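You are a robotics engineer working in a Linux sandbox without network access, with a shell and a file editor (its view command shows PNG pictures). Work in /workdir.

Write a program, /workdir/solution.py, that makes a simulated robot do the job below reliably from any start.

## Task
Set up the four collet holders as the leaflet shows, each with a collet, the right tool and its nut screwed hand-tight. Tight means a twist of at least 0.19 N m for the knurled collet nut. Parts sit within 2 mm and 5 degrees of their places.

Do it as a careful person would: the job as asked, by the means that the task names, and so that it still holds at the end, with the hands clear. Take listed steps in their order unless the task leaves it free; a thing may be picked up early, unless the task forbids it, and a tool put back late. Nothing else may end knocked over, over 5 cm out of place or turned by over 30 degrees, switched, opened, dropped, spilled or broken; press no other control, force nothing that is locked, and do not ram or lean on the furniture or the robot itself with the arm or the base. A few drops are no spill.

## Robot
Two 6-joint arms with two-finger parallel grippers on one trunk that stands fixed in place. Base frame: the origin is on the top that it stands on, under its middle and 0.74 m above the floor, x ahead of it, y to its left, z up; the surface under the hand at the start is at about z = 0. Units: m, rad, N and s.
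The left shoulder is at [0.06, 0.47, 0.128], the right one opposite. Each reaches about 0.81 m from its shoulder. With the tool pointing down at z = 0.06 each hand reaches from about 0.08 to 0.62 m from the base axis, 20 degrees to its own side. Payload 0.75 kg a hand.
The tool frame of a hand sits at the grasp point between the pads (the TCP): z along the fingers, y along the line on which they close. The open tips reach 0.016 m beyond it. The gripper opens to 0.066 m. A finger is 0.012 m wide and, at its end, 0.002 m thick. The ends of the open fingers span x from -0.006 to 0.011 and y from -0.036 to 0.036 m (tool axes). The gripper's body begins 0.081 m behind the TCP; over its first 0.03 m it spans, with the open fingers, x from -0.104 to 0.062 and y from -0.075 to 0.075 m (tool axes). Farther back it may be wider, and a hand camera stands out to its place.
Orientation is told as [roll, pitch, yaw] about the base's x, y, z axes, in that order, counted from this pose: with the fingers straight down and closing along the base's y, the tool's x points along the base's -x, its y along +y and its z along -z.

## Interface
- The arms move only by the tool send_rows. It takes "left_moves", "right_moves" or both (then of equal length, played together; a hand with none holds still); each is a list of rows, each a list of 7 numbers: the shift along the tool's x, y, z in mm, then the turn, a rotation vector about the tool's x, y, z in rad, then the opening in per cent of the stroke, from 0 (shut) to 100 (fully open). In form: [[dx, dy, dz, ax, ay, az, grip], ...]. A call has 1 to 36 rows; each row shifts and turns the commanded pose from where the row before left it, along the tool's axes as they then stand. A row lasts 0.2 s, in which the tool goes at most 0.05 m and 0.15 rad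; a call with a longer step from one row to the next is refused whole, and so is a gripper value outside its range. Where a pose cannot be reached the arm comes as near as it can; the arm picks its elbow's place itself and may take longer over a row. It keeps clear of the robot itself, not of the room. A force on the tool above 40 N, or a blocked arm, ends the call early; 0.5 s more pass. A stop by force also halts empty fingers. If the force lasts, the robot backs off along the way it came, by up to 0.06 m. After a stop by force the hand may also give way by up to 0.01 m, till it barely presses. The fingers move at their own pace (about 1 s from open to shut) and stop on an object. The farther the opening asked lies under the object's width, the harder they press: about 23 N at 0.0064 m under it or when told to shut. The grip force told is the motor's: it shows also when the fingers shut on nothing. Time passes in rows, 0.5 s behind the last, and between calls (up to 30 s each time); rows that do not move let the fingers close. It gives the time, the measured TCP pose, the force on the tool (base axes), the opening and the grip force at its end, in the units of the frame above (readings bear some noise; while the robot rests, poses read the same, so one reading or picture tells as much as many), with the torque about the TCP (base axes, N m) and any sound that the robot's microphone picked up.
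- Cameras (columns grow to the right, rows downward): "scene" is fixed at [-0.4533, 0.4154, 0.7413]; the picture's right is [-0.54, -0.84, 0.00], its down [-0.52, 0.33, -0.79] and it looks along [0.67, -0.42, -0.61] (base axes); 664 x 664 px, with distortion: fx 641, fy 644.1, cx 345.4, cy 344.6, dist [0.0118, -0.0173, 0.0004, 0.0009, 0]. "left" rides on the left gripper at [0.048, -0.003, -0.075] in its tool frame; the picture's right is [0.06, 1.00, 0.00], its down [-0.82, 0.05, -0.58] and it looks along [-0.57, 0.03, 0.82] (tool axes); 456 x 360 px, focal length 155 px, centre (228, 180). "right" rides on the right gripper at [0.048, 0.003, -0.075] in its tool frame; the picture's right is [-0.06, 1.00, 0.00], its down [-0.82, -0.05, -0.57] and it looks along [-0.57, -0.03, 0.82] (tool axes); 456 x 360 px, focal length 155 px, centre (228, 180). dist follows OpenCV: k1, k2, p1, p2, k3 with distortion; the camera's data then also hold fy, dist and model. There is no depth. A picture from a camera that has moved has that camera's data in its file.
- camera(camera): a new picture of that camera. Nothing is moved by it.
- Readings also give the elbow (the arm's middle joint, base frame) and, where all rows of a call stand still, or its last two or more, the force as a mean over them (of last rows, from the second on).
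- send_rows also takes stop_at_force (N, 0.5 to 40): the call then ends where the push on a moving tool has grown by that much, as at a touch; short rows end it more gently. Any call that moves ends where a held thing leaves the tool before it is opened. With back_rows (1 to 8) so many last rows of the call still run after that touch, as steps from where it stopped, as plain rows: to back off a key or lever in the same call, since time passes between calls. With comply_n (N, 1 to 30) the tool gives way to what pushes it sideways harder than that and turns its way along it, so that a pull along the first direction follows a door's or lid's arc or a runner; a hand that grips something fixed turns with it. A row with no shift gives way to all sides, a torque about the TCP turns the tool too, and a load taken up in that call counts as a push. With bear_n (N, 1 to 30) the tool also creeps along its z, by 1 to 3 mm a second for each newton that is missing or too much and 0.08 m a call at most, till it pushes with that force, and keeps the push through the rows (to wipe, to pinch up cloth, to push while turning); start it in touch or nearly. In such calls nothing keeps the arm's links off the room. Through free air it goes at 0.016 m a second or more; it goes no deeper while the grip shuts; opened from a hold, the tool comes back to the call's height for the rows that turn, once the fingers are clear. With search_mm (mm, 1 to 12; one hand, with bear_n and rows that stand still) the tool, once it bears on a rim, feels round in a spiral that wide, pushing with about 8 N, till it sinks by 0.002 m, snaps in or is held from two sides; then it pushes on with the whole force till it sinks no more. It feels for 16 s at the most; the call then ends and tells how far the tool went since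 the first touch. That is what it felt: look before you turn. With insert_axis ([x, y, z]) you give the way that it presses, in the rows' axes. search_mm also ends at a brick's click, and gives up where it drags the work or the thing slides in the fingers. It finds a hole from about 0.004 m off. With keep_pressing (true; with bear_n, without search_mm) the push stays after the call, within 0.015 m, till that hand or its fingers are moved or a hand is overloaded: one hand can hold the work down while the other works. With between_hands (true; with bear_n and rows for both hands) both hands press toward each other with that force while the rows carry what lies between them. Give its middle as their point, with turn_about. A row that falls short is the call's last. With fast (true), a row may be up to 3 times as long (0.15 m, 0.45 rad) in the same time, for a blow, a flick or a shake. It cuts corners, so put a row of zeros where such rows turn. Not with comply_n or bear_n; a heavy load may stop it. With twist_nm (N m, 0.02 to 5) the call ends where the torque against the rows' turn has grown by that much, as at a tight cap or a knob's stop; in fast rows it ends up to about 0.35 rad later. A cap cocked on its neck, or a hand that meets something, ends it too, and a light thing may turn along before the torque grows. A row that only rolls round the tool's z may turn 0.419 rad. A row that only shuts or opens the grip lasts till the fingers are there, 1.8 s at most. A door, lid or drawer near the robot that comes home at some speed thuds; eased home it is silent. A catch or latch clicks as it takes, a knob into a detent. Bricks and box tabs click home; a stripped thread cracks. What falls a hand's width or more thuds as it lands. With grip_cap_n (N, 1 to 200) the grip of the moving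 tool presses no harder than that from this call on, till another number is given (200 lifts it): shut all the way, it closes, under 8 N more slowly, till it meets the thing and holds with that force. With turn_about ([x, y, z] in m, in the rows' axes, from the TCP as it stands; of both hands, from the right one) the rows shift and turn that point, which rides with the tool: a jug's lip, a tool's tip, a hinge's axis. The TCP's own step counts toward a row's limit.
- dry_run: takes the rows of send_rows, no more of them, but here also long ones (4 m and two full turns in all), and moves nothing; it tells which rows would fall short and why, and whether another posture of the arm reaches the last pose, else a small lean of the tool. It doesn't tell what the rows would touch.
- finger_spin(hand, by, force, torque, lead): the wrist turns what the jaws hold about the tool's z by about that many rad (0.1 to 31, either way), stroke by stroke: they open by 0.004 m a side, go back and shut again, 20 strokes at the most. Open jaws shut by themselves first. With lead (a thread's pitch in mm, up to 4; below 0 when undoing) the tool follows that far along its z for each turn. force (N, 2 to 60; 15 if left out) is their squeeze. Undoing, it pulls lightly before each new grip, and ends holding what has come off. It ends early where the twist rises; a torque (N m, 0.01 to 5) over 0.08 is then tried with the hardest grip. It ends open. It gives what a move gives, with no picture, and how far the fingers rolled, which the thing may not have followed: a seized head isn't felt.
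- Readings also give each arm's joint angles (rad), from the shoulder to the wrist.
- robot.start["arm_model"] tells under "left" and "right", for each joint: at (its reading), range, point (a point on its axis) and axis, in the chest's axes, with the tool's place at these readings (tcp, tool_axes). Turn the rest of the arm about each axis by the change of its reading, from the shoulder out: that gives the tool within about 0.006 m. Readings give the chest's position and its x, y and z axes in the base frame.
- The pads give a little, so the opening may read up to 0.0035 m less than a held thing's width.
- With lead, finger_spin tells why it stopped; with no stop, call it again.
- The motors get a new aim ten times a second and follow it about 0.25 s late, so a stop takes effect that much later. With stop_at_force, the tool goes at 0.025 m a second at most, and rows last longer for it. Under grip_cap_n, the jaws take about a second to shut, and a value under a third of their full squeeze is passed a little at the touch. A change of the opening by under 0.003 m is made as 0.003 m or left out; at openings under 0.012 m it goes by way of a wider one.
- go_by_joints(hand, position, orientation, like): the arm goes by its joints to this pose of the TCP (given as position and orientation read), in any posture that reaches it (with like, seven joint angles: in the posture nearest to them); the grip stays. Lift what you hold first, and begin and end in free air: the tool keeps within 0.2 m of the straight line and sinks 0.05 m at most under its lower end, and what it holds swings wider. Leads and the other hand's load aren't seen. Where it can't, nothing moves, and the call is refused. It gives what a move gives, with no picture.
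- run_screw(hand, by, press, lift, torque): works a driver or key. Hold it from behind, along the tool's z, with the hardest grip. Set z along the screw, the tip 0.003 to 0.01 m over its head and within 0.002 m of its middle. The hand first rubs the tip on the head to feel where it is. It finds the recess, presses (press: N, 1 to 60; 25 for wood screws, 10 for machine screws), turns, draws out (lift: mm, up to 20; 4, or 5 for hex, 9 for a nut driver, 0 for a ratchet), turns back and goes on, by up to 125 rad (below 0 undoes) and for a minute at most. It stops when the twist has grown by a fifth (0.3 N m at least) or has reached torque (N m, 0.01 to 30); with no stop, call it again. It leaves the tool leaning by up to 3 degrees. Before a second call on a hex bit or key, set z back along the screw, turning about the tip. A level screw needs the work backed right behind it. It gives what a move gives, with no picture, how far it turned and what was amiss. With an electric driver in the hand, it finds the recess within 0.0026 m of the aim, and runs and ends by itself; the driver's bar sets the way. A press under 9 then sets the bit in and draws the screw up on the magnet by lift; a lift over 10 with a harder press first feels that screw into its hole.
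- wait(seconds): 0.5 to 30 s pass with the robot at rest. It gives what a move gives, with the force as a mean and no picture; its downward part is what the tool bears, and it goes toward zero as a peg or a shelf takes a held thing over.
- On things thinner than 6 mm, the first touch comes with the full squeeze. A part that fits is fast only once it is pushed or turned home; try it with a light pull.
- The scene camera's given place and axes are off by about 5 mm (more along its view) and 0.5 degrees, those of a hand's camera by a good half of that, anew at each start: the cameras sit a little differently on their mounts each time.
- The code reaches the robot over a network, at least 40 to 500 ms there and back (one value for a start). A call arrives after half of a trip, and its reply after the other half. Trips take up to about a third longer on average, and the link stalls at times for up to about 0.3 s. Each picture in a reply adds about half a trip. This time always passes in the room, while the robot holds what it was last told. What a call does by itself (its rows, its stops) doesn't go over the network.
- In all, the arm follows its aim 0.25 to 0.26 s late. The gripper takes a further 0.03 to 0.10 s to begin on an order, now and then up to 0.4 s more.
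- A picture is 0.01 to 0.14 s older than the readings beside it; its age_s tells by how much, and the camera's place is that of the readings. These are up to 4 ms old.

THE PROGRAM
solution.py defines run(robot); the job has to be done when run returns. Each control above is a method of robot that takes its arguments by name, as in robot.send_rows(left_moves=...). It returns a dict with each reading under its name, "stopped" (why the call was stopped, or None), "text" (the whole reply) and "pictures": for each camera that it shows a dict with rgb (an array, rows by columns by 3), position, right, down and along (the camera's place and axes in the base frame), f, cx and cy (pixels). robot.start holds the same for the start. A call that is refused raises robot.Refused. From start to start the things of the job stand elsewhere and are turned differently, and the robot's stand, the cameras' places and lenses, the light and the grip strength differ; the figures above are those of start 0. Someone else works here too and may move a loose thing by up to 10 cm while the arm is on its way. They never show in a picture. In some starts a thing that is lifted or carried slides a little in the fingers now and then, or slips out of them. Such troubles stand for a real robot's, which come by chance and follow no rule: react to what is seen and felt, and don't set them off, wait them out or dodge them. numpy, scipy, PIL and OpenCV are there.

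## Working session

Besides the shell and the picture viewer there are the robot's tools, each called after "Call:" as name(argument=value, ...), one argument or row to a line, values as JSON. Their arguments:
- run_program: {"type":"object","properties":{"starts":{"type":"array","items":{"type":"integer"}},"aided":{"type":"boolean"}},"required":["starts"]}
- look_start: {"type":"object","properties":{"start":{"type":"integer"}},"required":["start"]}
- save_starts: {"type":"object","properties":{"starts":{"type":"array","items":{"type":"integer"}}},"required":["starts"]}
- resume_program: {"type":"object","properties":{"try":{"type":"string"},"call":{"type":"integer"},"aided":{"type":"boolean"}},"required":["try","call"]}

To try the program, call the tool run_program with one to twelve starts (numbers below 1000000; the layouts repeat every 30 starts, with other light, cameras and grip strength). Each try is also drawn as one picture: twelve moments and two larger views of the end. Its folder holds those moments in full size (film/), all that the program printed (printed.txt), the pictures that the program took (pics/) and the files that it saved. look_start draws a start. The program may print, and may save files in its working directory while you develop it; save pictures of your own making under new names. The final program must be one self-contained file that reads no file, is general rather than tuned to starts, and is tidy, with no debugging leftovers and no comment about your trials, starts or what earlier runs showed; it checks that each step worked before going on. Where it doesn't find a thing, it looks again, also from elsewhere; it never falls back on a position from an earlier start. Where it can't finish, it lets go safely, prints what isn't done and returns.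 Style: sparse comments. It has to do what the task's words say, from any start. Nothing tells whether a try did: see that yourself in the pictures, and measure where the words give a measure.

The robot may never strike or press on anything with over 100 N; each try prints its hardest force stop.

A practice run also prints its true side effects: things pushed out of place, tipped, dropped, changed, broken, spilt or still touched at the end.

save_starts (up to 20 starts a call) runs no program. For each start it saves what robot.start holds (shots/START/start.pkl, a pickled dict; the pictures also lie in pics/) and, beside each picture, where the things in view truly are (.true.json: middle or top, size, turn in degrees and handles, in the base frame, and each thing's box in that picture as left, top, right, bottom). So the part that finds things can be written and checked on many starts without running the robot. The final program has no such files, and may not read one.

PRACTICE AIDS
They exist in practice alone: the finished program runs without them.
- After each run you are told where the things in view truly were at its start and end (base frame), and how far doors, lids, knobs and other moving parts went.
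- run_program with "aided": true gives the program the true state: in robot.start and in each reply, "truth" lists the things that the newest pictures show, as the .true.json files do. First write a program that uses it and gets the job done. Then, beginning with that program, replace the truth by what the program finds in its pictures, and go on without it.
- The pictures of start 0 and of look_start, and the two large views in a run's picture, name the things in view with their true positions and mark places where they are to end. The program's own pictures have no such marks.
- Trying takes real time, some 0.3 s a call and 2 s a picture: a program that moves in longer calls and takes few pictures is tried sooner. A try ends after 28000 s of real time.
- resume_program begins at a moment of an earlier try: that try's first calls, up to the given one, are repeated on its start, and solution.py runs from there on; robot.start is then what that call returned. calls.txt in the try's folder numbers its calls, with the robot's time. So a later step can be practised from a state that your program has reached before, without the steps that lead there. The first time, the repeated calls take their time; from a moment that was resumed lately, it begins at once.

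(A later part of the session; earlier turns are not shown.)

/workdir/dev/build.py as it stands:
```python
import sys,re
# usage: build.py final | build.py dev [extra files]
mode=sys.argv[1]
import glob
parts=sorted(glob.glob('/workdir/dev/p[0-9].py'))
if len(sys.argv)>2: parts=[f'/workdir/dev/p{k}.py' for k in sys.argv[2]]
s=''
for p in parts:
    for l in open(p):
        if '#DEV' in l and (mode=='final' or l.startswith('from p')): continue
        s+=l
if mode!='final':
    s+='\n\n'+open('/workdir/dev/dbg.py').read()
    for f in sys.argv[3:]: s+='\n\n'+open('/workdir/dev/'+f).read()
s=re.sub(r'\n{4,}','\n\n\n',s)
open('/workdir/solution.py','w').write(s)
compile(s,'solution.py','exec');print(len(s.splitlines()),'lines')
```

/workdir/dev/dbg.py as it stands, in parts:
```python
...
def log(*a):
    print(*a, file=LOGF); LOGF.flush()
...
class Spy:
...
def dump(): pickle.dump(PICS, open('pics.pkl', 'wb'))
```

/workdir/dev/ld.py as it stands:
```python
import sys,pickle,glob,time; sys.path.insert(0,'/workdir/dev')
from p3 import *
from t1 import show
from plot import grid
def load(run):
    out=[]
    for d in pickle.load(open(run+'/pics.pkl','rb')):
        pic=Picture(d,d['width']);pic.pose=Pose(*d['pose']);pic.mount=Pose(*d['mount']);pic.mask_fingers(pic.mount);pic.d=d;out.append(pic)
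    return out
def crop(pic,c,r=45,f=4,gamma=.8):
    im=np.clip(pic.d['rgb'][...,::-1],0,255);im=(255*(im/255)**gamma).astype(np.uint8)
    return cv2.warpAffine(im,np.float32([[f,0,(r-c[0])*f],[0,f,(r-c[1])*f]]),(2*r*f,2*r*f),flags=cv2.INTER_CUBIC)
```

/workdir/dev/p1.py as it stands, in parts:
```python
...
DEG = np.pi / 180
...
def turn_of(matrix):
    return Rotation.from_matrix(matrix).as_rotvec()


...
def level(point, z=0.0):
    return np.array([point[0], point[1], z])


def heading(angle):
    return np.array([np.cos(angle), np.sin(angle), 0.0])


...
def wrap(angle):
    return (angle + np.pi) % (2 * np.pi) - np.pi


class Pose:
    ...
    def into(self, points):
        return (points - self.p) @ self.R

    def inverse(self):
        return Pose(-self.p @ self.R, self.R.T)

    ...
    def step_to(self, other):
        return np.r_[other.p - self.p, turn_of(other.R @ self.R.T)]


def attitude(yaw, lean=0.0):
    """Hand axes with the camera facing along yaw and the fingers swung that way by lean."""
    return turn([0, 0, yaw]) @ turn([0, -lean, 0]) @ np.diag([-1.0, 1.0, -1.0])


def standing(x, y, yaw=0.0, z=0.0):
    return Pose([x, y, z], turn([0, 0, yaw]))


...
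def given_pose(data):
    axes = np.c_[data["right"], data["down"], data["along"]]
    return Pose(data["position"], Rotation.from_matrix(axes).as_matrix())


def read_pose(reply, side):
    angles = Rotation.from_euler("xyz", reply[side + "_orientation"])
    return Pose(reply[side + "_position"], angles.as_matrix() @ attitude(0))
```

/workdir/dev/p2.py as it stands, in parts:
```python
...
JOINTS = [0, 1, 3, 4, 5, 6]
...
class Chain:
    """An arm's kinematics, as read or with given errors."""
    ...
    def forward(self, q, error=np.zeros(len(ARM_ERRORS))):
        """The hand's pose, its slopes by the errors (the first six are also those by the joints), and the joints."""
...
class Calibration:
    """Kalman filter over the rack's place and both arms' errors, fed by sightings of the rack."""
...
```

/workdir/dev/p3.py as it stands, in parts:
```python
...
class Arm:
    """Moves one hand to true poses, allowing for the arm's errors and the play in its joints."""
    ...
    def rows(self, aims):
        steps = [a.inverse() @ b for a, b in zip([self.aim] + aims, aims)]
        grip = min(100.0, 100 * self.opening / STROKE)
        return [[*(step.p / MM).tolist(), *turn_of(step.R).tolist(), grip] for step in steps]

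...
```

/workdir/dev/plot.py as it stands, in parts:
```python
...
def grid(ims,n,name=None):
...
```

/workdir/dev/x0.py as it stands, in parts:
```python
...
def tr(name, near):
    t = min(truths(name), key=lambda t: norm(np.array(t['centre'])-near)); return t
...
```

```bash
cd /workdir && cut -c1-330 runs/010_start0/log.txt | grep -v -E "^(right_|left_(pos|ori|ft|grip|grasp|joint|elb|wri)|chest|time_s)"; ls runs/010_start0 runs/010_start0/film; cat runs/010_start0/printed.txt
```

```text
  #1 finger_spin l 0 {'hand': 'left', 'by': 6.3, 'force': 15, 'torque': 0.3, 'lead': 1.5} t 237.5 p [287.9   5.   85. ] F [3.8, -10.1, 1.8] w 0.0656 0.1  {'fingers rolled': 5.986, 'strokes': 5}
left_mean force: [4.2, -10.63, 1.81]
fingers rolled: 5.986
strokes: 5
[-0.082, 0.073, 2.596] [0.24, 0.13, 0.02]
TRUTH spun knurled collet nut [0.285, 0.01, 0.083] tilt 0 yaw 66.0 [0.071, 0.095]
  #3 finger_spin l 0 {'hand': 'left', 'by': 6.3, 'force': 15, 'torque': 0.3, 'lead': 1.5} t 303.4 p [286.6   3.4  64.2] F [1.4, -4.5, 2.7] w 0.066 0.0  {'fingers rolled': 3.142, 'strokes': 4}
left_mean force: [0.77, -1.92, 1.71]
[-0.129, 0.013, 2.024] [0.18, 0.15, 0.04]
TRUTH spun knurled collet nut [0.285, 0.01, 0.082] tilt 0 yaw -119.0 [0.07, 0.094]
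  #5 finger_spin l 0 {'hand': 'left', 'by': 6.3, 'force': 15, 'torque': 0.3, 'lead': 1.5} t 328.7 p [283.6   1.6  61.7] F [-1.6, 0.9, -5.0] w 0.0435 13.5 the grip shut on nothing {'fingers rolled': 0.017, 'strokes': 1}
left_mean force: [-0.93, 1.82, -5.67]
[-0.131, 0.038, 2.187] [-0.41, 0.06, -0.07]
TRUTH spun knurled collet nut [0.285, 0.01, 0.082] tilt 0 yaw -119.0 [0.07, 0.094]
  #7 finger_spin l 0 {'hand': 'left', 'by': 6.3, 'force': 15, 'torque': 0.3, 'lead': 1.5} t 331.5 p [283.8   1.7  61.7] F [-0.7, 2.0, -4.4] w 0.0432 13.6 the jaws are shut, and hold nothing {'fingers rolled': 0.0, 'strokes': 0}
left_mean force: [1.41, -4.16, -1.16]
[-0.122, 0.037, 2.187] [-0.39, 0.05, -0.08]
TRUTH spun knurled collet nut [0.285, 0.01, 0.082] tilt 0 yaw -119.0 [0.07, 0.094]
  #9 finger_spin l 0 {'hand': 'left', 'by': 6.3, 'force': 15, 'torque': 0.3, 'lead': 1.5} t 334.4 p [283.8   1.8  61.7] F [-1.8, 3.2, -6.3] w 0.0432 14.3 the jaws are shut, and hold nothing {'fingers rolled': 0.0, 'strokes': 0}
left_mean force: [-1.35, 2.12, -5.56]
[-0.12, 0.035, 2.189] [-0.42, 0.09, -0.08]
TRUTH spun knurled collet nut [0.285, 0.01, 0.082] tilt 0 yaw -119.0 [0.07, 0.094]
  #11 finger_spin l 0 {'hand': 'left', 'by': 6.3, 'force': 15, 'torque': 0.3, 'lead': 1.5} t 337.2 p [283.8   1.8  61.7] F [-0.6, 1.8, -6.0] w 0.043 14.1 the jaws are shut, and hold nothing {'fingers rolled': 0.0, 'strokes': 0}
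left_mean force: [-1.17, 2.19, -5.63]
[-0.119, 0.035, 2.189] [-0.43, 0.09, -0.1]
TRUTH spun knurled collet nut [0.285, 0.01, 0.082] tilt 0 yaw -119.0 [0.07, 0.094]
runs/010_start0:
calls.txt
film
film.png
log.txt
pics
pics.pkl
printed.txt
solution.py

runs/010_start0/film:
00_0s.png
01_23s.png
02_36s.png
03_53s.png
04_71s.png
05_83s.png
06_100s.png
07_113s.png
08_135s.png
09_162s.png
10_238s.png
11_338s.png
```

```bash
cd /workdir && cat > dev/x4.py <<'E'
def run(robot):
  try:
    robot = Spy(robot); name = 'knurled collet nut'; near = np.array([.285, .01, .08]); total = 0
    log(tr(name, near))
    def send(rows, **kw):
        r = robot.send_rows(left_moves=rows, **kw); t = tr(name, near)
        log('T', 'q5', r['left_joint angles'][6], 'yaw', r['left_orientation'], 'tq', r['left_wrist_torque'], 'p', r['left_position'], 'F', r['left_ft_force'], 'nut', t['yaw'], t['tilt'], t['foot_top_z'], r['stopped'], [l for l in r['text'].splitlines() if 'sound' in l or 'heard' in l])
        return r
    for stroke in range(4):
        n = 9 if stroke == 0 else 13
        for k in range(n):
            r = send([[0, 0, .095, 0, 0, .4, 0]], twist_nm=.25)
            if r['stopped']: break
        if r['stopped']: break
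        send([[0, 0, 0, 0, 0, 0, 78]]); send([[0, 0, 0, 0, 0, -.4, 78]]*13); send([[0, 0, 0, 0, 0, 0, 0]])
    for k in range(14): send([[0, 0, 0, 0, 0, .04, 0]])
    send([[0, 0, 0, 0, 0, 0, 78]])
  finally: dump()
E
python3 dev/build.py dev 123 x0.py x4.py
```

```text
714 lines
```

Call:
resume_program(
  try="009_start0",
  call=136,
  aided=true,
)

```text
start 0: the program ran to its end; ended at 266 s after 75 calls; force stops 0; side effects: none; picture: runs/011_start0/film.png
truly, at the start (base frame, m): collet middle [0.176, 0.364, 0.027], turned -101.0 degrees; spot drill middle [0.307, -0.229, 0.043], turned -71.0 degrees; collet middle [0.121, 0.234, 0.017], turned -143.0 degrees; twist drill middle [0.274, -0.297, 0.05], turned -31.0 degrees; collet middle [0.364, 0.3, 0.017], turned -99.0 degrees; countersink middle [0.325, -0.28, 0.044], turned 9.0 degrees; collet middle [0.219, 0.301, 0.027], turned -50.0 degrees; reamer middle [0.256, -0.246, 0.048], turned 49.0 degrees; knurled collet nut middle [0.202, 0.113, 0.012], turned 52.0 degrees; knurled collet nut middle [0.12, 0.163, 0.012], turned 42.0 degrees; knurled collet nut middle [0.192, -0.033, 0.012], turned -76.0 degrees; knurled collet nut middle [0.093, -0.075, 0.012], turned -138.0 degrees; collet block middle [0.197, 0.333, 0.01], turned -101.0 degrees; tool block middle [0.29, -0.263, 0.016], turned -71.0 degrees; leaflet middle [0.536, 0.043, 0.133], turned -78.0 degrees
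truly, at the end (base frame, m): collet middle [0.176, 0.364, 0.027], turned -101.0 degrees; spot drill middle [0.307, -0.229, 0.043], turned -72.0 degrees; collet middle [0.121, 0.234, 0.017], turned -143.0 degrees; twist drill middle [0.273, -0.297, 0.05], turned -32.0 degrees; collet middle [0.285, 0.01, 0.072], turned -100.0 degrees; countersink middle [0.285, 0.01, 0.084], turned 9.0 degrees; collet middle [0.219, 0.301, 0.027], turned -50.0 degrees; reamer middle [0.256, -0.246, 0.048], turned 48.0 degrees; knurled collet nut middle [0.285, 0.01, 0.08], turned 51.0 degrees; knurled collet nut middle [0.12, 0.163, 0.012], turned 42.0 degrees; knurled collet nut middle [0.192, -0.033, 0.012], turned -76.0 degrees; knurled collet nut middle [0.093, -0.075, 0.012], turned -138.0 degrees; leaflet middle [0.536, 0.043, 0.133], turned -78.0 degrees; tool block middle [0.29, -0.263, 0.016], turned -72.0 degrees; collet block middle [0.197, 0.333, 0.01], turned -101.0 degrees
```

```bash
cd /workdir && grep -v "^  #" runs/011_start0/log.txt | cut -c1-260
```

```text
{'name': 'knurled collet nut', 'centre': [0.285, 0.01, 0.085], 'size': [0.042, 0.042, 0.024], 'yaw': 50.0, 'tilt': 0, 'foot_top_z': [0.073, 0.097]}
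T q5 0.717 yaw [0.06, -0.079, -0.456] tq [0.07, 0.3, 0.11] p [0.2879, 0.003, 0.0935] F [1.5, -3.2, 4.7] nut 28.0 0 [0.072, 0.096] None []
T q5 0.319 yaw [0.084, -0.052, -0.854] tq [0.16, 0.26, 0.08] p [0.2874, 0.0022, 0.0933] F [3.6, -9.4, 9.9] nut 5.0 0 [0.072, 0.096] None []
T q5 -0.082 yaw [0.096, -0.017, -1.255] tq [-0.24, 0.07, 0.04] p [0.2867, 0.0017, 0.0932] F [-2.7, 1.8, 2.7] nut -19.0 0 [0.072, 0.096] None []
T q5 -0.489 yaw [0.094, 0.023, -1.662] tq [-0.07, 0.16, 0.08] p [0.2857, 0.0019, 0.093] F [0.3, -3.1, 6.5] nut -42.0 0 [0.072, 0.096] None []
T q5 -0.878 yaw [0.077, 0.059, -2.051] tq [0.15, 0.29, 0.08] p [0.285, 0.0018, 0.0928] F [0.5, -4.7, 8.1] nut -65.0 0 [0.072, 0.096] None []
T q5 -1.285 yaw [0.044, 0.085, -2.457] tq [-0.19, -0.09, 0.05] p [0.2842, 0.0022, 0.0927] F [-0.6, -0.9, 8.2] nut -89.0 0 [0.072, 0.096] None []
T q5 -1.684 yaw [0.002, 0.096, -2.861] tq [0.07, 0.06, 0.06] p [0.2842, 0.0031, 0.0924] F [-0.5, -1.8, 10.3] nut -112.0 0 [0.072, 0.096] None []
T q5 -2.086 yaw [-0.037, 0.089, 3.023] tq [0.09, 0.04, 0.06] p [0.2846, 0.0042, 0.0919] F [-3.4, 4.8, 5.5] nut -137.0 0 [0.072, 0.096] None []
T q5 -2.485 yaw [-0.068, 0.066, 2.623] tq [-0.01, 0.11, 0.03] p [0.285, 0.0046, 0.0917] F [-1.6, 1.5, 7.2] nut -160.0 0 [0.072, 0.096] None []
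T q5 -2.494 yaw [-0.065, 0.073, 2.613] tq [0.17, 0.16, 0.03] p [0.2863, 0.0029, 0.0917] F [0.1, -0.4, 2.7] nut -160.0 0 [0.072, 0.096] None []
T q5 2.707 yaw [-0.094, -0.032, 1.536] tq [-0.1, 0.01, 0.01] p [0.2872, 0.004, 0.0876] F [-0.7, 2.1, -0.3] nut -160.0 0 [0.072, 0.096] None []
T q5 2.709 yaw [-0.093, -0.031, 1.536] tq [-0.04, 0.15, -0.02] p [0.286, 0.0036, 0.0878] F [-1.1, 2.0, 0.3] nut -160.0 0 [0.072, 0.096] None []
T q5 2.318 yaw [-0.073, -0.065, 1.145] tq [-0.08, -0.07, 0.04] p [0.2859, 0.0035, 0.0878] F [-1.6, 1.9, 0.0] nut 177.0 0 [0.072, 0.096] None []
T q5 1.916 yaw [-0.044, -0.089, 0.745] tq [-0.31, -0.17, -0.01] p [0.2858, 0.0035, 0.0877] F [-2.7, 3.9, -0.5] nut 154.0 0 [0.071, 0.095] None []
T q5 1.517 yaw [-0.005, -0.098, 0.344] tq [-0.26, -0.07, 0.01] p [0.2857, 0.0036, 0.0876] F [-1.5, 0.6, -0.7] nut 131.0 0 [0.071, 0.095] None []
T q5 1.115 yaw [0.033, -0.09, -0.059] tq [0.09, 0.04, 0.05] p [0.2857, 0.0036, 0.0874] F [1.2, -2.8, 3.0] nut 108.0 0 [0.071, 0.095] None []
T q5 0.719 yaw [0.066, -0.07, -0.457] tq [-0.1, 0.24, 0.06] p [0.2857, 0.0037, 0.0873] F [0.8, -1.8, 1.7] nut 85.0 0 [0.071, 0.095] None []
T q5 0.312 yaw [0.087, -0.038, -0.863] tq [-0.05, 0.13, 0.03] p [0.2858, 0.0037, 0.0871] F [0.6, -1.0, 3.5] nut 62.0 0 [0.071, 0.095] None []
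T q5 -0.086 yaw [0.094, -0.002, -1.259] tq [0.07, 0.19, 0.08] p [0.2858, 0.0037, 0.087] F [0.7, -4.1, 2.4] nut 39.0 0 [0.071, 0.095] None []
T q5 -0.485 yaw [0.087, 0.035, -1.656] tq [-0.25, 0.14, 0.03] p [0.2858, 0.0038, 0.087] F [-3.3, 7.1, 0.4] nut 16.0 0 [0.071, 0.095] None []
T q5 -0.883 yaw [0.066, 0.068, -2.054] tq [0.24, 0.29, 0.03] p [0.2859, 0.0038, 0.0869] F [1.4, -2.7, 1.9] nut -7.0 0 [0.071, 0.095] None []
T q5 -1.283 yaw [0.035, 0.089, -2.454] tq [-0.13, 0.05, 0.04] p [0.2859, 0.0038, 0.0868] F [-2.3, 3.8, 0.1] nut -30.0 0 [0.071, 0.095] None []
T q5 -1.684 yaw [-0.002, 0.096, -2.857] tq [0.09, 0.13, 0.05] p [0.286, 0.0038, 0.0867] F [0.2, -1.9, 1.8] nut -53.0 0 [0.071, 0.095] None []
T q5 -2.086 yaw [-0.04, 0.087, 3.023] tq [0.02, 0.15, 0.07] p [0.286, 0.0038, 0.0867] F [1.3, -3.6, 3.1] nut -76.0 0 [0.07, 0.095] None []
T q5 -2.484 yaw [-0.07, 0.065, 2.625] tq [0.11, 0.2, 0.07] p [0.286, 0.0038, 0.0866] F [0.9, -5.9, 6.4] nut -99.0 0 [0.07, 0.094] None []
T q5 -2.494 yaw [-0.07, 0.064, 2.613] tq [0.2, 0.2, 0.04] p [0.2861, 0.0039, 0.0864] F [1.5, -1.5, 2.5] nut -99.0 0 [0.07, 0.094] None []
T q5 2.7 yaw [-0.092, -0.032, 1.529] tq [-0.06, -0.1, -0.02] p [0.2866, 0.0037, 0.0861] F [0.3, 0.1, 0.2] nut -99.0 0 [0.07, 0.094] None []
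T q5 2.705 yaw [-0.092, -0.032, 1.533] tq [-0.11, 0.1, -0.08] p [0.286, 0.0035, 0.0861] F [-2.6, 3.6, -0.3] nut -99.0 0 [0.07, 0.094] None []
T q5 2.314 yaw [-0.073, -0.063, 1.143] tq [0.01, 0.05, 0.07] p [0.2859, 0.0034, 0.086] F [-1.3, 1.4, -0.1] nut -121.0 0 [0.07, 0.094] None []
T q5 1.916 yaw [-0.042, -0.087, 0.745] tq [0.19, -0.02, 0.06] p [0.2858, 0.0035, 0.0859] F [2.2, -7.0, 4.7] nut -144.0 0 [0.07, 0.094] None []
T q5 1.517 yaw [-0.005, -0.096, 0.344] tq [-0.4, -0.13, 0.0] p [0.2859, 0.0032, 0.0857] F [-2.3, 3.1, 0.0] nut -167.0 0 [0.07, 0.094] None []
T q5 1.117 yaw [0.033, -0.091, -0.059] tq [-0.36, -0.05, 0.0] p [0.2859, 0.0033, 0.0856] F [-1.2, 3.6, 0.3] nut 170.0 0 [0.07, 0.094] None []
T q5 0.716 yaw [0.066, -0.07, -0.461] tq [-0.14, 0.1, 0.02] p [0.2859, 0.0035, 0.0855] F [-1.5, 3.1, 0.6] nut 146.0 0 [0.07, 0.094] None []
T q5 0.316 yaw [0.087, -0.036, -0.861] tq [-0.15, 0.11, 0.01] p [0.2859, 0.0036, 0.0854] F [0.4, 0.3, 2.1] nut 123.0 0 [0.07, 0.094] None []
T q5 -0.079 yaw [0.096, 0.0, -1.253] tq [0.15, 0.39, 0.09] p [0.286, 0.0037, 0.0853] F [1.3, -4.3, 2.9] nut 101.0 0 [0.07, 0.094] None []
T q5 -0.482 yaw [0.089, 0.037, -1.652] tq [0.21, 0.27, 0.06] p [0.2858, 0.0042, 0.0854] F [0.7, -2.4, 2.9] nut 78.0 0 [0.07, 0.094] None []
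T q5 -0.878 yaw [0.068, 0.068, -2.049] tq [0.25, 0.36, 0.11] p [0.2859, 0.0042, 0.0853] F [2.5, -5.7, 3.8] nut 55.0 0 [0.07, 0.094] None []
T q5 -1.281 yaw [0.037, 0.089, -2.454] tq [0.06, 0.06, 0.04] p [0.2861, 0.0042, 0.0852] F [-1.1, 0.8, 0.6] nut 32.0 0 [0.069, 0.093] None []
T q5 -1.682 yaw [-0.002, 0.096, -2.857] tq [0.03, 0.08, 0.05] p [0.2862, 0.0041, 0.0851] F [-0.4, -2.7, 1.8] nut 8.0 0 [0.069, 0.093] None []
T q5 -2.082 yaw [-0.038, 0.089, 3.027] tq [0.04, 0.13, 0.01] p [0.2862, 0.004, 0.0851] F [0.2, -0.4, 0.9] nut -14.0 0 [0.069, 0.093] None []
T q5 -2.484 yaw [-0.07, 0.066, 2.623] tq [0.16, 0.17, 0.02] p [0.2862, 0.0039, 0.085] F [1.1, -5.1, 3.7] nut -38.0 0 [0.069, 0.093] None []
T q5 -2.491 yaw [-0.07, 0.066, 2.618] tq [-0.05, 0.08, 0.01] p [0.2863, 0.0039, 0.085] F [-0.4, 1.2, 0.3] nut -38.0 0 [0.069, 0.093] None []
T q5 2.702 yaw [-0.093, -0.031, 1.531] tq [0.22, 0.09, 0.01] p [0.2873, 0.0038, 0.085] F [1.8, -3.9, 2.4] nut -38.0 0 [0.069, 0.093] None []
T q5 2.705 yaw [-0.093, -0.033, 1.532] tq [-0.05, 0.07, -0.02] p [0.2859, 0.0037, 0.085] F [-3.3, 4.6, -0.1] nut -38.0 0 [0.069, 0.093] None []
T q5 2.316 yaw [-0.073, -0.064, 1.143] tq [-0.3, -0.16, 0.05] p [0.2858, 0.0036, 0.0849] F [-5.1, 11.2, 0.2] nut -60.0 0 [0.069, 0.093] None []
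T q5 1.916 yaw [-0.042, -0.089, 0.742] tq [0.04, 0.0, 0.11] p [0.2857, 0.0036, 0.0848] F [0.7, -2.3, 2.6] nut -83.0 0 [0.069, 0.093] None []
T q5 1.517 yaw [-0.004, -0.098, 0.342] tq [-0.3, -0.19, 0.01] p [0.2856, 0.0036, 0.0847] F [-1.0, 2.4, 1.3] nut -106.0 0 [0.069, 0.093] None []
T q5 1.114 yaw [0.034, -0.089, -0.062] tq [-0.03, 0.02, 0.02] p [0.2855, 0.0038, 0.0846] F [-1.5, -1.5, 2.8] nut -130.0 0 [0.069, 0.093] None []
T q5 0.721 yaw [0.066, -0.07, -0.456] tq [-0.19, 0.21, 0.08] p [0.2855, 0.0039, 0.0845] F [-0.3, -0.9, 1.3] nut -152.0 0 [0.069, 0.093] None []
T q5 0.318 yaw [0.087, -0.037, -0.859] tq [-0.35, 0.01, 0.01] p [0.2856, 0.004, 0.0845] F [-3.8, 7.3, -0.4] nut -175.0 0 [0.069, 0.093] None []
T q5 -0.079 yaw [0.094, 0.0, -1.253] tq [-0.17, 0.29, 0.04] p [0.2859, 0.004, 0.0844] F [-2.0, 1.7, 0.9] nut 162.0 0 [0.068, 0.093] None []
T q5 -0.482 yaw [0.087, 0.036, -1.653] tq [0.2, 0.18, 0.06] p [0.286, 0.0041, 0.0843] F [0.8, -2.2, 1.5] nut 139.0 0 [0.068, 0.092] None []
T q5 -0.883 yaw [0.065, 0.068, -2.054] tq [0.15, 0.14, 0.08] p [0.2862, 0.0041, 0.0842] F [-1.8, 2.2, 0.6] nut 116.0 0 [0.068, 0.092] None []
T q5 -1.285 yaw [0.035, 0.089, -2.455] tq [0.04, 0.09, 0.06] p [0.2863, 0.0041, 0.0841] F [-1.3, 2.3, 2.0] nut 93.0 0 [0.068, 0.092] None []
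T q5 -1.669 yaw [-0.002, 0.096, -2.843] tq [-0.24, 0.0, 0.13] p [0.2863, 0.004, 0.084] F [-1.0, 1.4, -0.1] nut 70.0 0 [0.068, 0.092] None []
T q5 -2.042 yaw [-0.035, 0.089, 3.067] tq [0.22, 0.11, 0.42] p [0.2867, 0.0041, 0.0838] F [2.4, -7.9, 5.9] nut 51.0 0 [0.068, 0.092] None []
T q5 -2.433 yaw [-0.052, 0.087, 2.681] tq [0.24, 0.01, 0.55] p [0.2925, 0.0011, 0.0842] F [4.4, -9.2, -0.4] nut 51.0 0 [0.068, 0.092] None []
T q5 -2.489 yaw [-0.071, 0.07, 2.62] tq [-0.23, -0.17, 0.0] p [0.2885, 0.0039, 0.0841] F [-1.1, 2.8, -0.9] nut 51.0 0 [0.068, 0.092] None []
T q5 2.7 yaw [-0.092, -0.033, 1.531] tq [-0.21, -0.14, -0.05] p [0.2882, 0.0043, 0.0831] F [-2.2, 3.7, -0.8] nut 51.0 0 [0.068, 0.092] None []
T q5 2.707 yaw [-0.091, -0.033, 1.532] tq [-0.07, 0.1, -0.01] p [0.2861, 0.0033, 0.0833] F [-1.5, 2.0, 0.3] nut 51.0 0 [0.068, 0.092] None []
T q5 2.705 yaw [-0.091, -0.033, 1.532] tq [0.28, 0.24, 0.35] p [0.2861, 0.0034, 0.0833] F [1.4, -4.1, 3.8] nut 51.0 0 [0.068, 0.092] None []
T q5 2.677 yaw [-0.089, -0.033, 1.504] tq [0.3, 0.19, 0.39] p [0.2862, 0.0029, 0.0832] F [2.6, -8.2, 6.4] nut 51.0 0 [0.068, 0.092] None []
T q5 2.641 yaw [-0.087, -0.035, 1.468] tq [-0.06, -0.05, 0.52] p [0.2861, 0.003, 0.0832] F [-3.1, 1.4, 0.2] nut 51.0 0 [0.068, 0.092] None []
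T q5 2.602 yaw [-0.087, -0.038, 1.429] tq [0.01, -0.03, 0.52] p [0.286, 0.0027, 0.0832] F [-3.3, 1.9, 0.2] nut 51.0 0 [0.068, 0.092] None []
T q5 2.564 yaw [-0.086, -0.038, 1.391] tq [0.1, -0.07, 0.56] p [0.2859, 0.0017, 0.0832] F [-2.3, 0.6, -0.8] nut 51.0 0 [0.068, 0.092] None []
T q5 2.498 yaw [-0.084, -0.038, 1.323] tq [0.2, 0.1, 0.28] p [0.2853, 0.0006, 0.0833] F [-0.5, -3.3, -0.4] nut 51.0 0 [0.068, 0.092] None []
T q5 2.47 yaw [-0.083, -0.04, 1.295] tq [-0.01, 0.26, 0.37] p [0.2848, 0.0001, 0.0833] F [0.6, -5.4, -0.5] nut 51.0 0 [0.068, 0.092] None []
T q5 2.426 yaw [-0.084, -0.042, 1.25] tq [-0.01, 0.21, 0.39] p [0.2844, -0.0005, 0.0835] F [-0.6, -3.8, -0.1] nut 51.0 0 [0.068, 0.092] None []
T q5 2.391 yaw [-0.084, -0.044, 1.213] tq [0.16, 0.3, 0.4] p [0.2839, -0.0012, 0.0835] F [3.1, -12.5, 2.0] nut 51.0 0 [0.068, 0.092] None []
T q5 2.361 yaw [-0.082, -0.045, 1.184] tq [-0.09, -0.06, 0.5] p [0.2832, -0.0017, 0.0834] F [-0.5, -4.6, -0.8] nut 51.0 0 [0.068, 0.092] None []
T q5 2.327 yaw [-0.08, -0.044, 1.149] tq [0.05, 0.01, 0.56] p [0.2829, -0.0022, 0.0834] F [1.4, -11.0, 0.0] nut 51.0 0 [0.068, 0.092] None []
T q5 2.295 yaw [-0.08, -0.045, 1.116] tq [-0.05, 0.14, 0.69] p [0.2829, -0.0029, 0.0834] F [0.0, -5.7, 0.1] nut 51.0 0 [0.068, 0.092] None []
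T q5 2.222 yaw [-0.079, -0.05, 1.04] tq [-0.27, 0.12, 0.29] p [0.2816, -0.004, 0.0833] F [1.0, -7.2, -0.4] nut 51.0 0 [0.068, 0.092] None []
T q5 2.204 yaw [-0.077, -0.053, 1.023] tq [-0.26, 0.09, 0.5] p [0.2812, -0.0042, 0.0833] F [-0.8, -5.3, -0.3] nut 51.0 0 [0.068, 0.092] None []
T q5 2.149 yaw [-0.063, -0.075, 0.979] tq [-0.28, 0.0, 0.01] p [0.2881, 0.0033, 0.0836] F [0.2, -0.3, -0.1] nut 51.0 0 [0.068, 0.092] None []
```

```bash
cd /workdir
python3 - <<'E'
import sys; sys.path.insert(0,'/workdir/dev')
from ld import *
import json
st=pickle.load(open('shots/0/start.pkl','rb'))
L=[e for e in pickle.load(open('runs/005_start0/log.pkl','rb')) if e['r'].get('pictures') and e['side']=='left']
ch=Chain(st,'left');A=[];B=[];Cc=[]
for e in L:
    fk=ch.forward(np.array(e['last']['left_joint angles'])[JOINTS])[0];rd=read_pose(e['last'],'left');cam=given_pose(e['r']['pictures']['left'])
    A.append(fk.step_to(rd));m=fk.inverse()@cam;B.append(np.r_[m.p,turn_of(m.R)]);m=rd.inverse()@cam;Cc.append(np.r_[m.p,turn_of(m.R)])
print('fk-read',np.mean(A,0)*1000,np.std(A,0)*1000);print('cam in fk',np.std(B,0)*1000);print('cam in read',np.std(Cc,0)*1000)
print(e['r']['pictures']['left']['position'],e['r']['pictures']['left']['right'])
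for n in range(30):
    T={}
    for f in glob.glob(f'shots/{n}/pics/*.true.json'):
        d=json.load(open(f))
        for t in (d if isinstance(d,list) else d['things']): T[(t['name'],tuple(t['centre']))]=t
    T=list(T.values());lf=[t for t in T if t['name']=='leaflet'][0];F=standing(*lf['centre'][:2],(lf['yaw']+90)*DEG)
    def dl(c):
        x,y,_=F.into(np.array(c));return np.hypot(max(-.097-x,0),max(abs(y)-.21,0))
    cs=[t for t in T if t['name']=='collet'];ns=[t for t in T if 'nut' in t['name']];ts=[t for t in T if t['name'] in('spot drill','twist drill','countersink','reamer')]
    print(n,len(cs),len(ns),'collet-shoulder %.3f'%min(norm(np.array(t['centre'][:2])-[.06,.47]) for t in cs),'far %.3f'%max(norm(np.array(t['centre'][:2])-[.06,.47]) for t in cs),'leaf c %.3f'%min(dl(t['centre']) for t in cs),'n %.3f'%min(dl(t['centre']) for t in ns),'t %.3f'%min([dl(t['centre']) for t in ts]+[9]),'post %.3f'%min(norm(t['centre'][:2]) for t in ns+cs),'tool-sh %.3f'%min([norm(np.array(t['centre'][:2])-[.06,-.47]) for t in ts]+[9]))
E
```

```text
fk-read [-0.1   0.01  0.15  0.39 -0.15  0.12] [0.22 0.21 0.29 0.8  0.92 1.2 ]
cam in fk [0.37 0.21 0.3  0.72 0.82 0.79]
cam in read [0.33 0.24 0.17 0.67 0.92 0.75]
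[0.22 0.35 0.32] [-0.12  0.99  0.01]
0 4 4 collet-shoulder 0.157 far 0.348 leaf c 0.079 n 0.215 t 0.184 post 0.119 tool-sh 0.275
1 4 4 collet-shoulder 0.170 far 0.360 leaf c 0.176 n 0.246 t 0.173 post 0.107 tool-sh 0.194Traceback (most recent call last):
  File "<stdin>", line 17, in <module>
IndexError: list index out of range
```

```bash
cd /workdir && python3 - <<'E'
import cv2,sys; sys.path.insert(0,'dev')
from plot import grid
ims=[cv2.imread(f'runs/009_start0/film/{f}') for f in sorted(__import__('os').listdir('runs/009_start0/film'))]
print(ims[0].shape)
grid([ims[k] for k in (5,7,8,11)],2,'v/a.png')
E
```

```text
(400, 640, 3)
```

View /workdir/v/a.png

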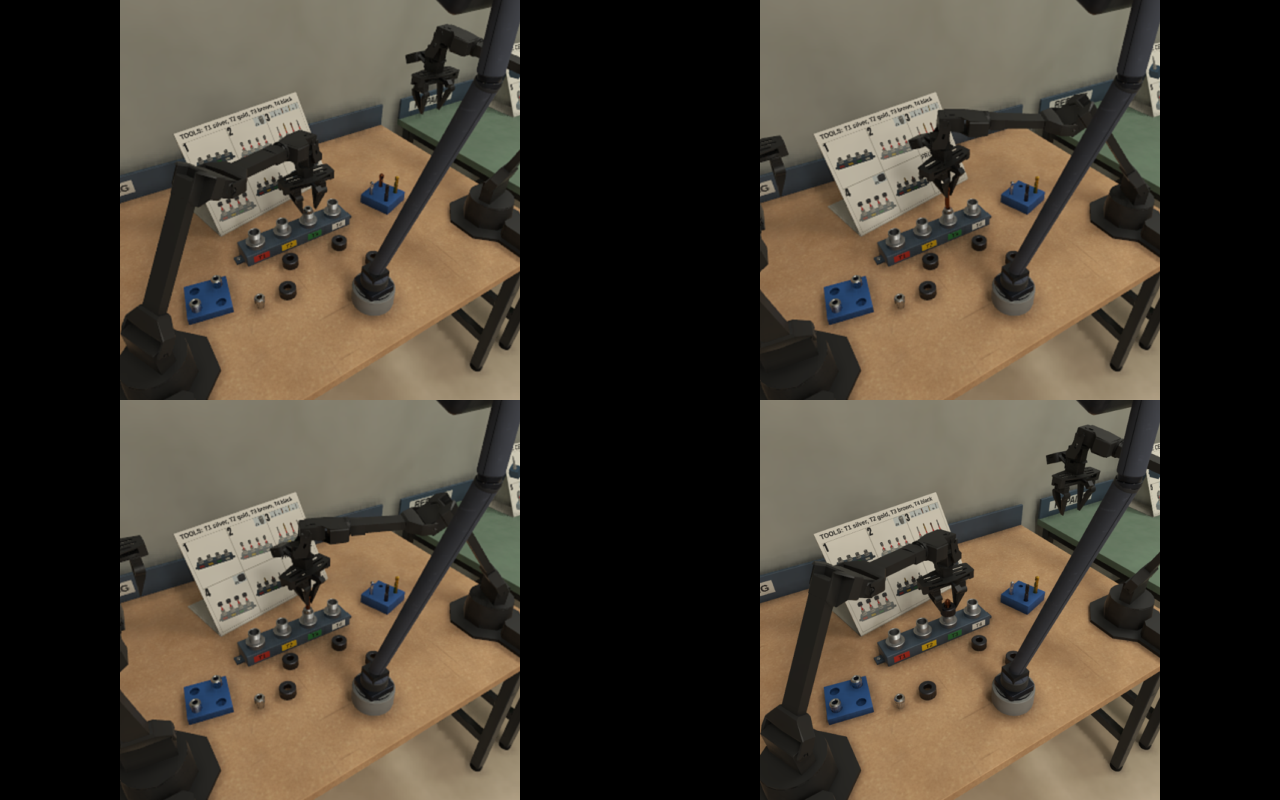

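```bash
cd /workdir && python3 - <<'E'
import sys; sys.path.insert(0,'/workdir/dev')
from ld import *
import json
for n in range(30):
    T={}
    for f in glob.glob(f'shots/{n}/pics/*.true.json')+glob.glob(f'shots/{n+30}/pics/*.true.json'):
        d=json.load(open(f))
        for t in (d if isinstance(d,list) else d['things']): T[(t['name'],tuple(t['centre']))]=t
    T=list(T.values());lf=[t for t in T if t['name']=='leaflet'];F=standing(*lf[0]['centre'][:2],(lf[0]['yaw']+90)*DEG) if lf else standing(9,9)
    def dl(c):
        x,y,_=F.into(np.array(c));return np.hypot(max(-.097-x,0),max(abs(y)-.21,0))
    cs=[t for t in T if t['name']=='collet'];ns=[t for t in T if 'nut' in t['name']];ts=[t for t in T if t['name'] in('spot drill','twist drill','countersink','reamer')]
    m=lambda l:min(list(l)+[9])
    print(n,len(cs),len(ns),'c-sh %.3f'%m(norm(np.array(t['centre'][:2])-[.06,.47]) for t in cs),'leaf c %.3f'%m(dl(t['centre']) for t in cs),'n %.3f'%m(dl(t['centre']) for t in ns),'t %.3f'%m(dl(t['centre']) for t in ts),'post %.3f'%m(norm(t['centre'][:2]) for t in ns+cs),'t-sh %.3f'%m(norm(np.array(t['centre'][:2])-[.06,-.47]) for t in ts))
E
cat > dev/x5.py <<'E'
def run(robot):
    C = Calibration(); A = Arm(robot, 'left', C)
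    def probe(p, R):
        goal = Pose(p, R); up = Pose(level(p, .2), R)
        r = robot.dry_run(left_moves=A.rows([Pose([.25, .25, .2], attitude(0)), Pose([.25, .25, .2], R), up, goal]))
        return 'every row is in reach' in r, r
    shown = 0
    for name, c, radii, angs in (('post', np.zeros(3), (.08, .095, .11, .13, .16), (-30, 30, 90, 120)), ('base', np.array([.06, .47, 0]), (.11, .13, .15, .18), (-20, -90, -130))):
        for a in angs:
            for r in radii:
                s = ''
                for yaw in range(-150, 180, 30):
                    ok, rep = probe(level(c + r*heading(a*DEG), .022), attitude(wrap((a+yaw)*DEG))); s += '#' if ok else '.'
                    if not ok and shown < 60:
                        shown += 1
                        if shown % 15 == 1: log(rep['text'][:500])
                log(name, a, r, s)
E
python3 dev/build.py dev 123 x5.py
```

```text
0 4 4 c-sh 0.157 leaf c 0.079 n 0.215 t 0.184 post 0.119 t-sh 0.275
1 5 5 c-sh 0.170 leaf c 0.176 n 0.246 t 0.173 post 0.107 t-sh 0.193
2 4 4 c-sh 0.220 leaf c 0.186 n 0.262 t 0.131 post 0.116 t-sh 0.288
3 4 4 c-sh 0.229 leaf c 0.158 n 0.256 t 0.200 post 0.173 t-sh 0.252
4 4 5 c-sh 0.239 leaf c 0.046 n 0.218 t 0.215 post 0.105 t-sh 0.221
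5 4 4 c-sh 0.231 leaf c 0.051 n 0.229 t 0.228 post 0.107 t-sh 0.233
6 4 4 c-sh 0.197 leaf c 0.101 n 0.278 t 0.075 post 0.094 t-sh 0.207
7 4 4 c-sh 0.318 leaf c 0.068 n 0.258 t 0.149 post 0.199 t-sh 0.340
8 4 5 c-sh 0.206 leaf c 0.105 n 0.083 t 0.132 post 0.194 t-sh 0.283
9 4 4 c-sh 0.149 leaf c 0.054 n 0.221 t 0.255 post 0.183 t-sh 0.208
10 4 4 c-sh 0.366 leaf c 0.091 n 0.161 t 0.049 post 0.130 t-sh 0.219
11 4 4 c-sh 0.370 leaf c 0.119 n 0.254 t 0.198 post 0.169 t-sh 0.280
12 4 4 c-sh 0.268 leaf c 0.139 n 0.321 t 0.178 post 0.114 t-sh 0.245
13 4 4 c-sh 0.212 leaf c 0.077 n 0.243 t 0.272 post 0.178 t-sh 0.219
14 4 4 c-sh 0.386 leaf c 0.078 n 0.236 t 0.159 post 0.106 t-sh 0.320
15 4 4 c-sh 0.296 leaf c 0.145 n 0.225 t 0.228 post 0.142 t-sh 0.219
16 4 4 c-sh 0.157 leaf c 0.221 n 0.222 t 0.088 post 0.168 t-sh 0.354
17 4 4 c-sh 0.226 leaf c 0.115 n 0.193 t 0.154 post 0.119 t-sh 0.164
18 3 4 c-sh 0.199 leaf c 0.046 n 0.186 t 0.233 post 0.109 t-sh 0.181
19 4 4 c-sh 0.237 leaf c 0.051 n 0.196 t 0.053 post 0.096 t-sh 0.242
20 4 4 c-sh 0.261 leaf c 0.127 n 0.173 t 0.219 post 0.155 t-sh 0.200
21 4 4 c-sh 0.386 leaf c 0.154 n 0.260 t 0.236 post 0.210 t-sh 0.171
22 4 4 c-sh 0.311 leaf c 0.132 n 0.279 t 0.145 post 0.155 t-sh 0.233
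23 4 4 c-sh 0.219 leaf c 0.093 n 0.270 t 0.325 post 0.152 t-sh 0.281
24 4 4 c-sh 0.152 leaf c 0.083 n 0.250 t 0.161 post 0.114 t-sh 0.223
25 4 4 c-sh 0.212 leaf c 0.047 n 0.214 t 0.173 post 0.168 t-sh 0.262
26 4 4 c-sh 0.327 leaf c 0.168 n 0.149 t 0.098 post 0.145 t-sh 0.186
27 4 4 c-sh 0.196 leaf c 0.114 n 0.269 t 0.227 post 0.154 t-sh 0.194
28 4 4 c-sh 0.253 leaf c 0.098 n 0.172 t 0.067 post 0.141 t-sh 0.352
29 4 4 c-sh 0.133 leaf c 0.043 n 0.186 t 0.150 post 0.181 t-sh 0.335
679 lines
```

Call:
run_program(
  starts=[0],
  aided=true,
)

```text
start 0: the program ran to its end; ended at 117 s after 352 calls; force stops 0; side effects: none; picture: runs/012_start0/film.png
truly, at the start (base frame, m): collet middle [0.176, 0.364, 0.027], turned -101.0 degrees; spot drill middle [0.307, -0.229, 0.043], turned -71.0 degrees; collet middle [0.121, 0.234, 0.017], turned -143.0 degrees; twist drill middle [0.274, -0.297, 0.05], turned -31.0 degrees; collet middle [0.364, 0.3, 0.017], turned -99.0 degrees; countersink middle [0.325, -0.28, 0.044], turned 9.0 degrees; collet middle [0.219, 0.301, 0.027], turned -50.0 degrees; reamer middle [0.256, -0.246, 0.048], turned 49.0 degrees; knurled collet nut middle [0.202, 0.113, 0.012], turned 52.0 degrees; knurled collet nut middle [0.12, 0.163, 0.012], turned 42.0 degrees; knurled collet nut middle [0.192, -0.033, 0.012], turned -76.0 degrees; knurled collet nut middle [0.093, -0.075, 0.012], turned -138.0 degrees; collet block middle [0.197, 0.333, 0.01], turned -101.0 degrees; tool block middle [0.29, -0.263, 0.016], turned -71.0 degrees; leaflet middle [0.536, 0.043, 0.133], turned -78.0 degrees
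truly, at the end (base frame, m): collet middle [0.176, 0.364, 0.027], turned -101.0 degrees; spot drill middle [0.307, -0.229, 0.043], turned -71.0 degrees; collet middle [0.121, 0.234, 0.017], turned -143.0 degrees; twist drill middle [0.274, -0.297, 0.05], turned -31.0 degrees; collet middle [0.364, 0.3, 0.017], turned -99.0 degrees; countersink middle [0.325, -0.28, 0.044], turned 9.0 degrees; collet middle [0.219, 0.301, 0.027], turned -50.0 degrees; reamer middle [0.256, -0.246, 0.048], turned 49.0 degrees; knurled collet nut middle [0.202, 0.113, 0.012], turned 52.0 degrees; knurled collet nut middle [0.12, 0.163, 0.012], turned 42.0 degrees; knurled collet nut middle [0.192, -0.033, 0.012], turned -76.0 degrees; knurled collet nut middle [0.093, -0.075, 0.012], turned -138.0 degrees; collet block middle [0.197, 0.333, 0.01], turned -101.0 degrees; tool block middle [0.29, -0.263, 0.016], turned -71.0 degrees; leaflet middle [0.536, 0.043, 0.133], turned -78.0 degrees
```

```bash
cd /workdir && cut -c1-420 runs/012_start0/log.txt
```

```text
left hand would fall short: row 4 (row 4: the arm would meet the robot's body; short by 0.09 m and 0.0 rad; no clear posture reaches the last pose from here; it does with the tool turned by [0.192, -0.192, 0.0] rad about the base axes)
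post -30 0.08 ....#.#....
left hand would fall short: row 3, 4 (row 3: joint 6 at its end (1 is at the shoulder); short by 0.306 m and 0.0 rad; another posture of the arm reaches the last pose)
post -30 0.095 #...###....
post -30 0.11 ##########.
post -30 0.13 ##########.
post -30 0.16 ...........
left hand would fall short: row 4 (row 4: the arm would meet the robot's body; short by 0.052 m and 0.0 rad; no clear posture reaches the last pose from here)
post 30 0.08 #...#.#....
post 30 0.095 #...###...#
post 30 0.11 ########..#
left hand would fall short: row 3, 4 (row 3: joint 6 at its end (1 is at the shoulder); short by 0.197 m and 0.0 rad; another posture of the arm reaches the last pose)
post 30 0.13 ########..#
post 30 0.16 ########..#
post 90 0.08 ....#......
post 90 0.095 #...#......
post 90 0.11 #####...##.
post 90 0.13 #####...###
post 90 0.16 #####...###
post 120 0.08 ...........
post 120 0.095 ...........
post 120 0.11 ####.......
post 120 0.13 ####...##..
post 120 0.16 ####...####
base -20 0.11 ...........
base -20 0.13 ...........
base -20 0.15 #....#.....
base -20 0.18 ##########.
base -90 0.11 ...........
base -90 0.13 ...........
base -90 0.15 .....#.....
base -90 0.18 ..#########
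base -130 0.11 ...........
base -130 0.13 ...........
base -130 0.15 ...........
base -130 0.18 ....#######
```

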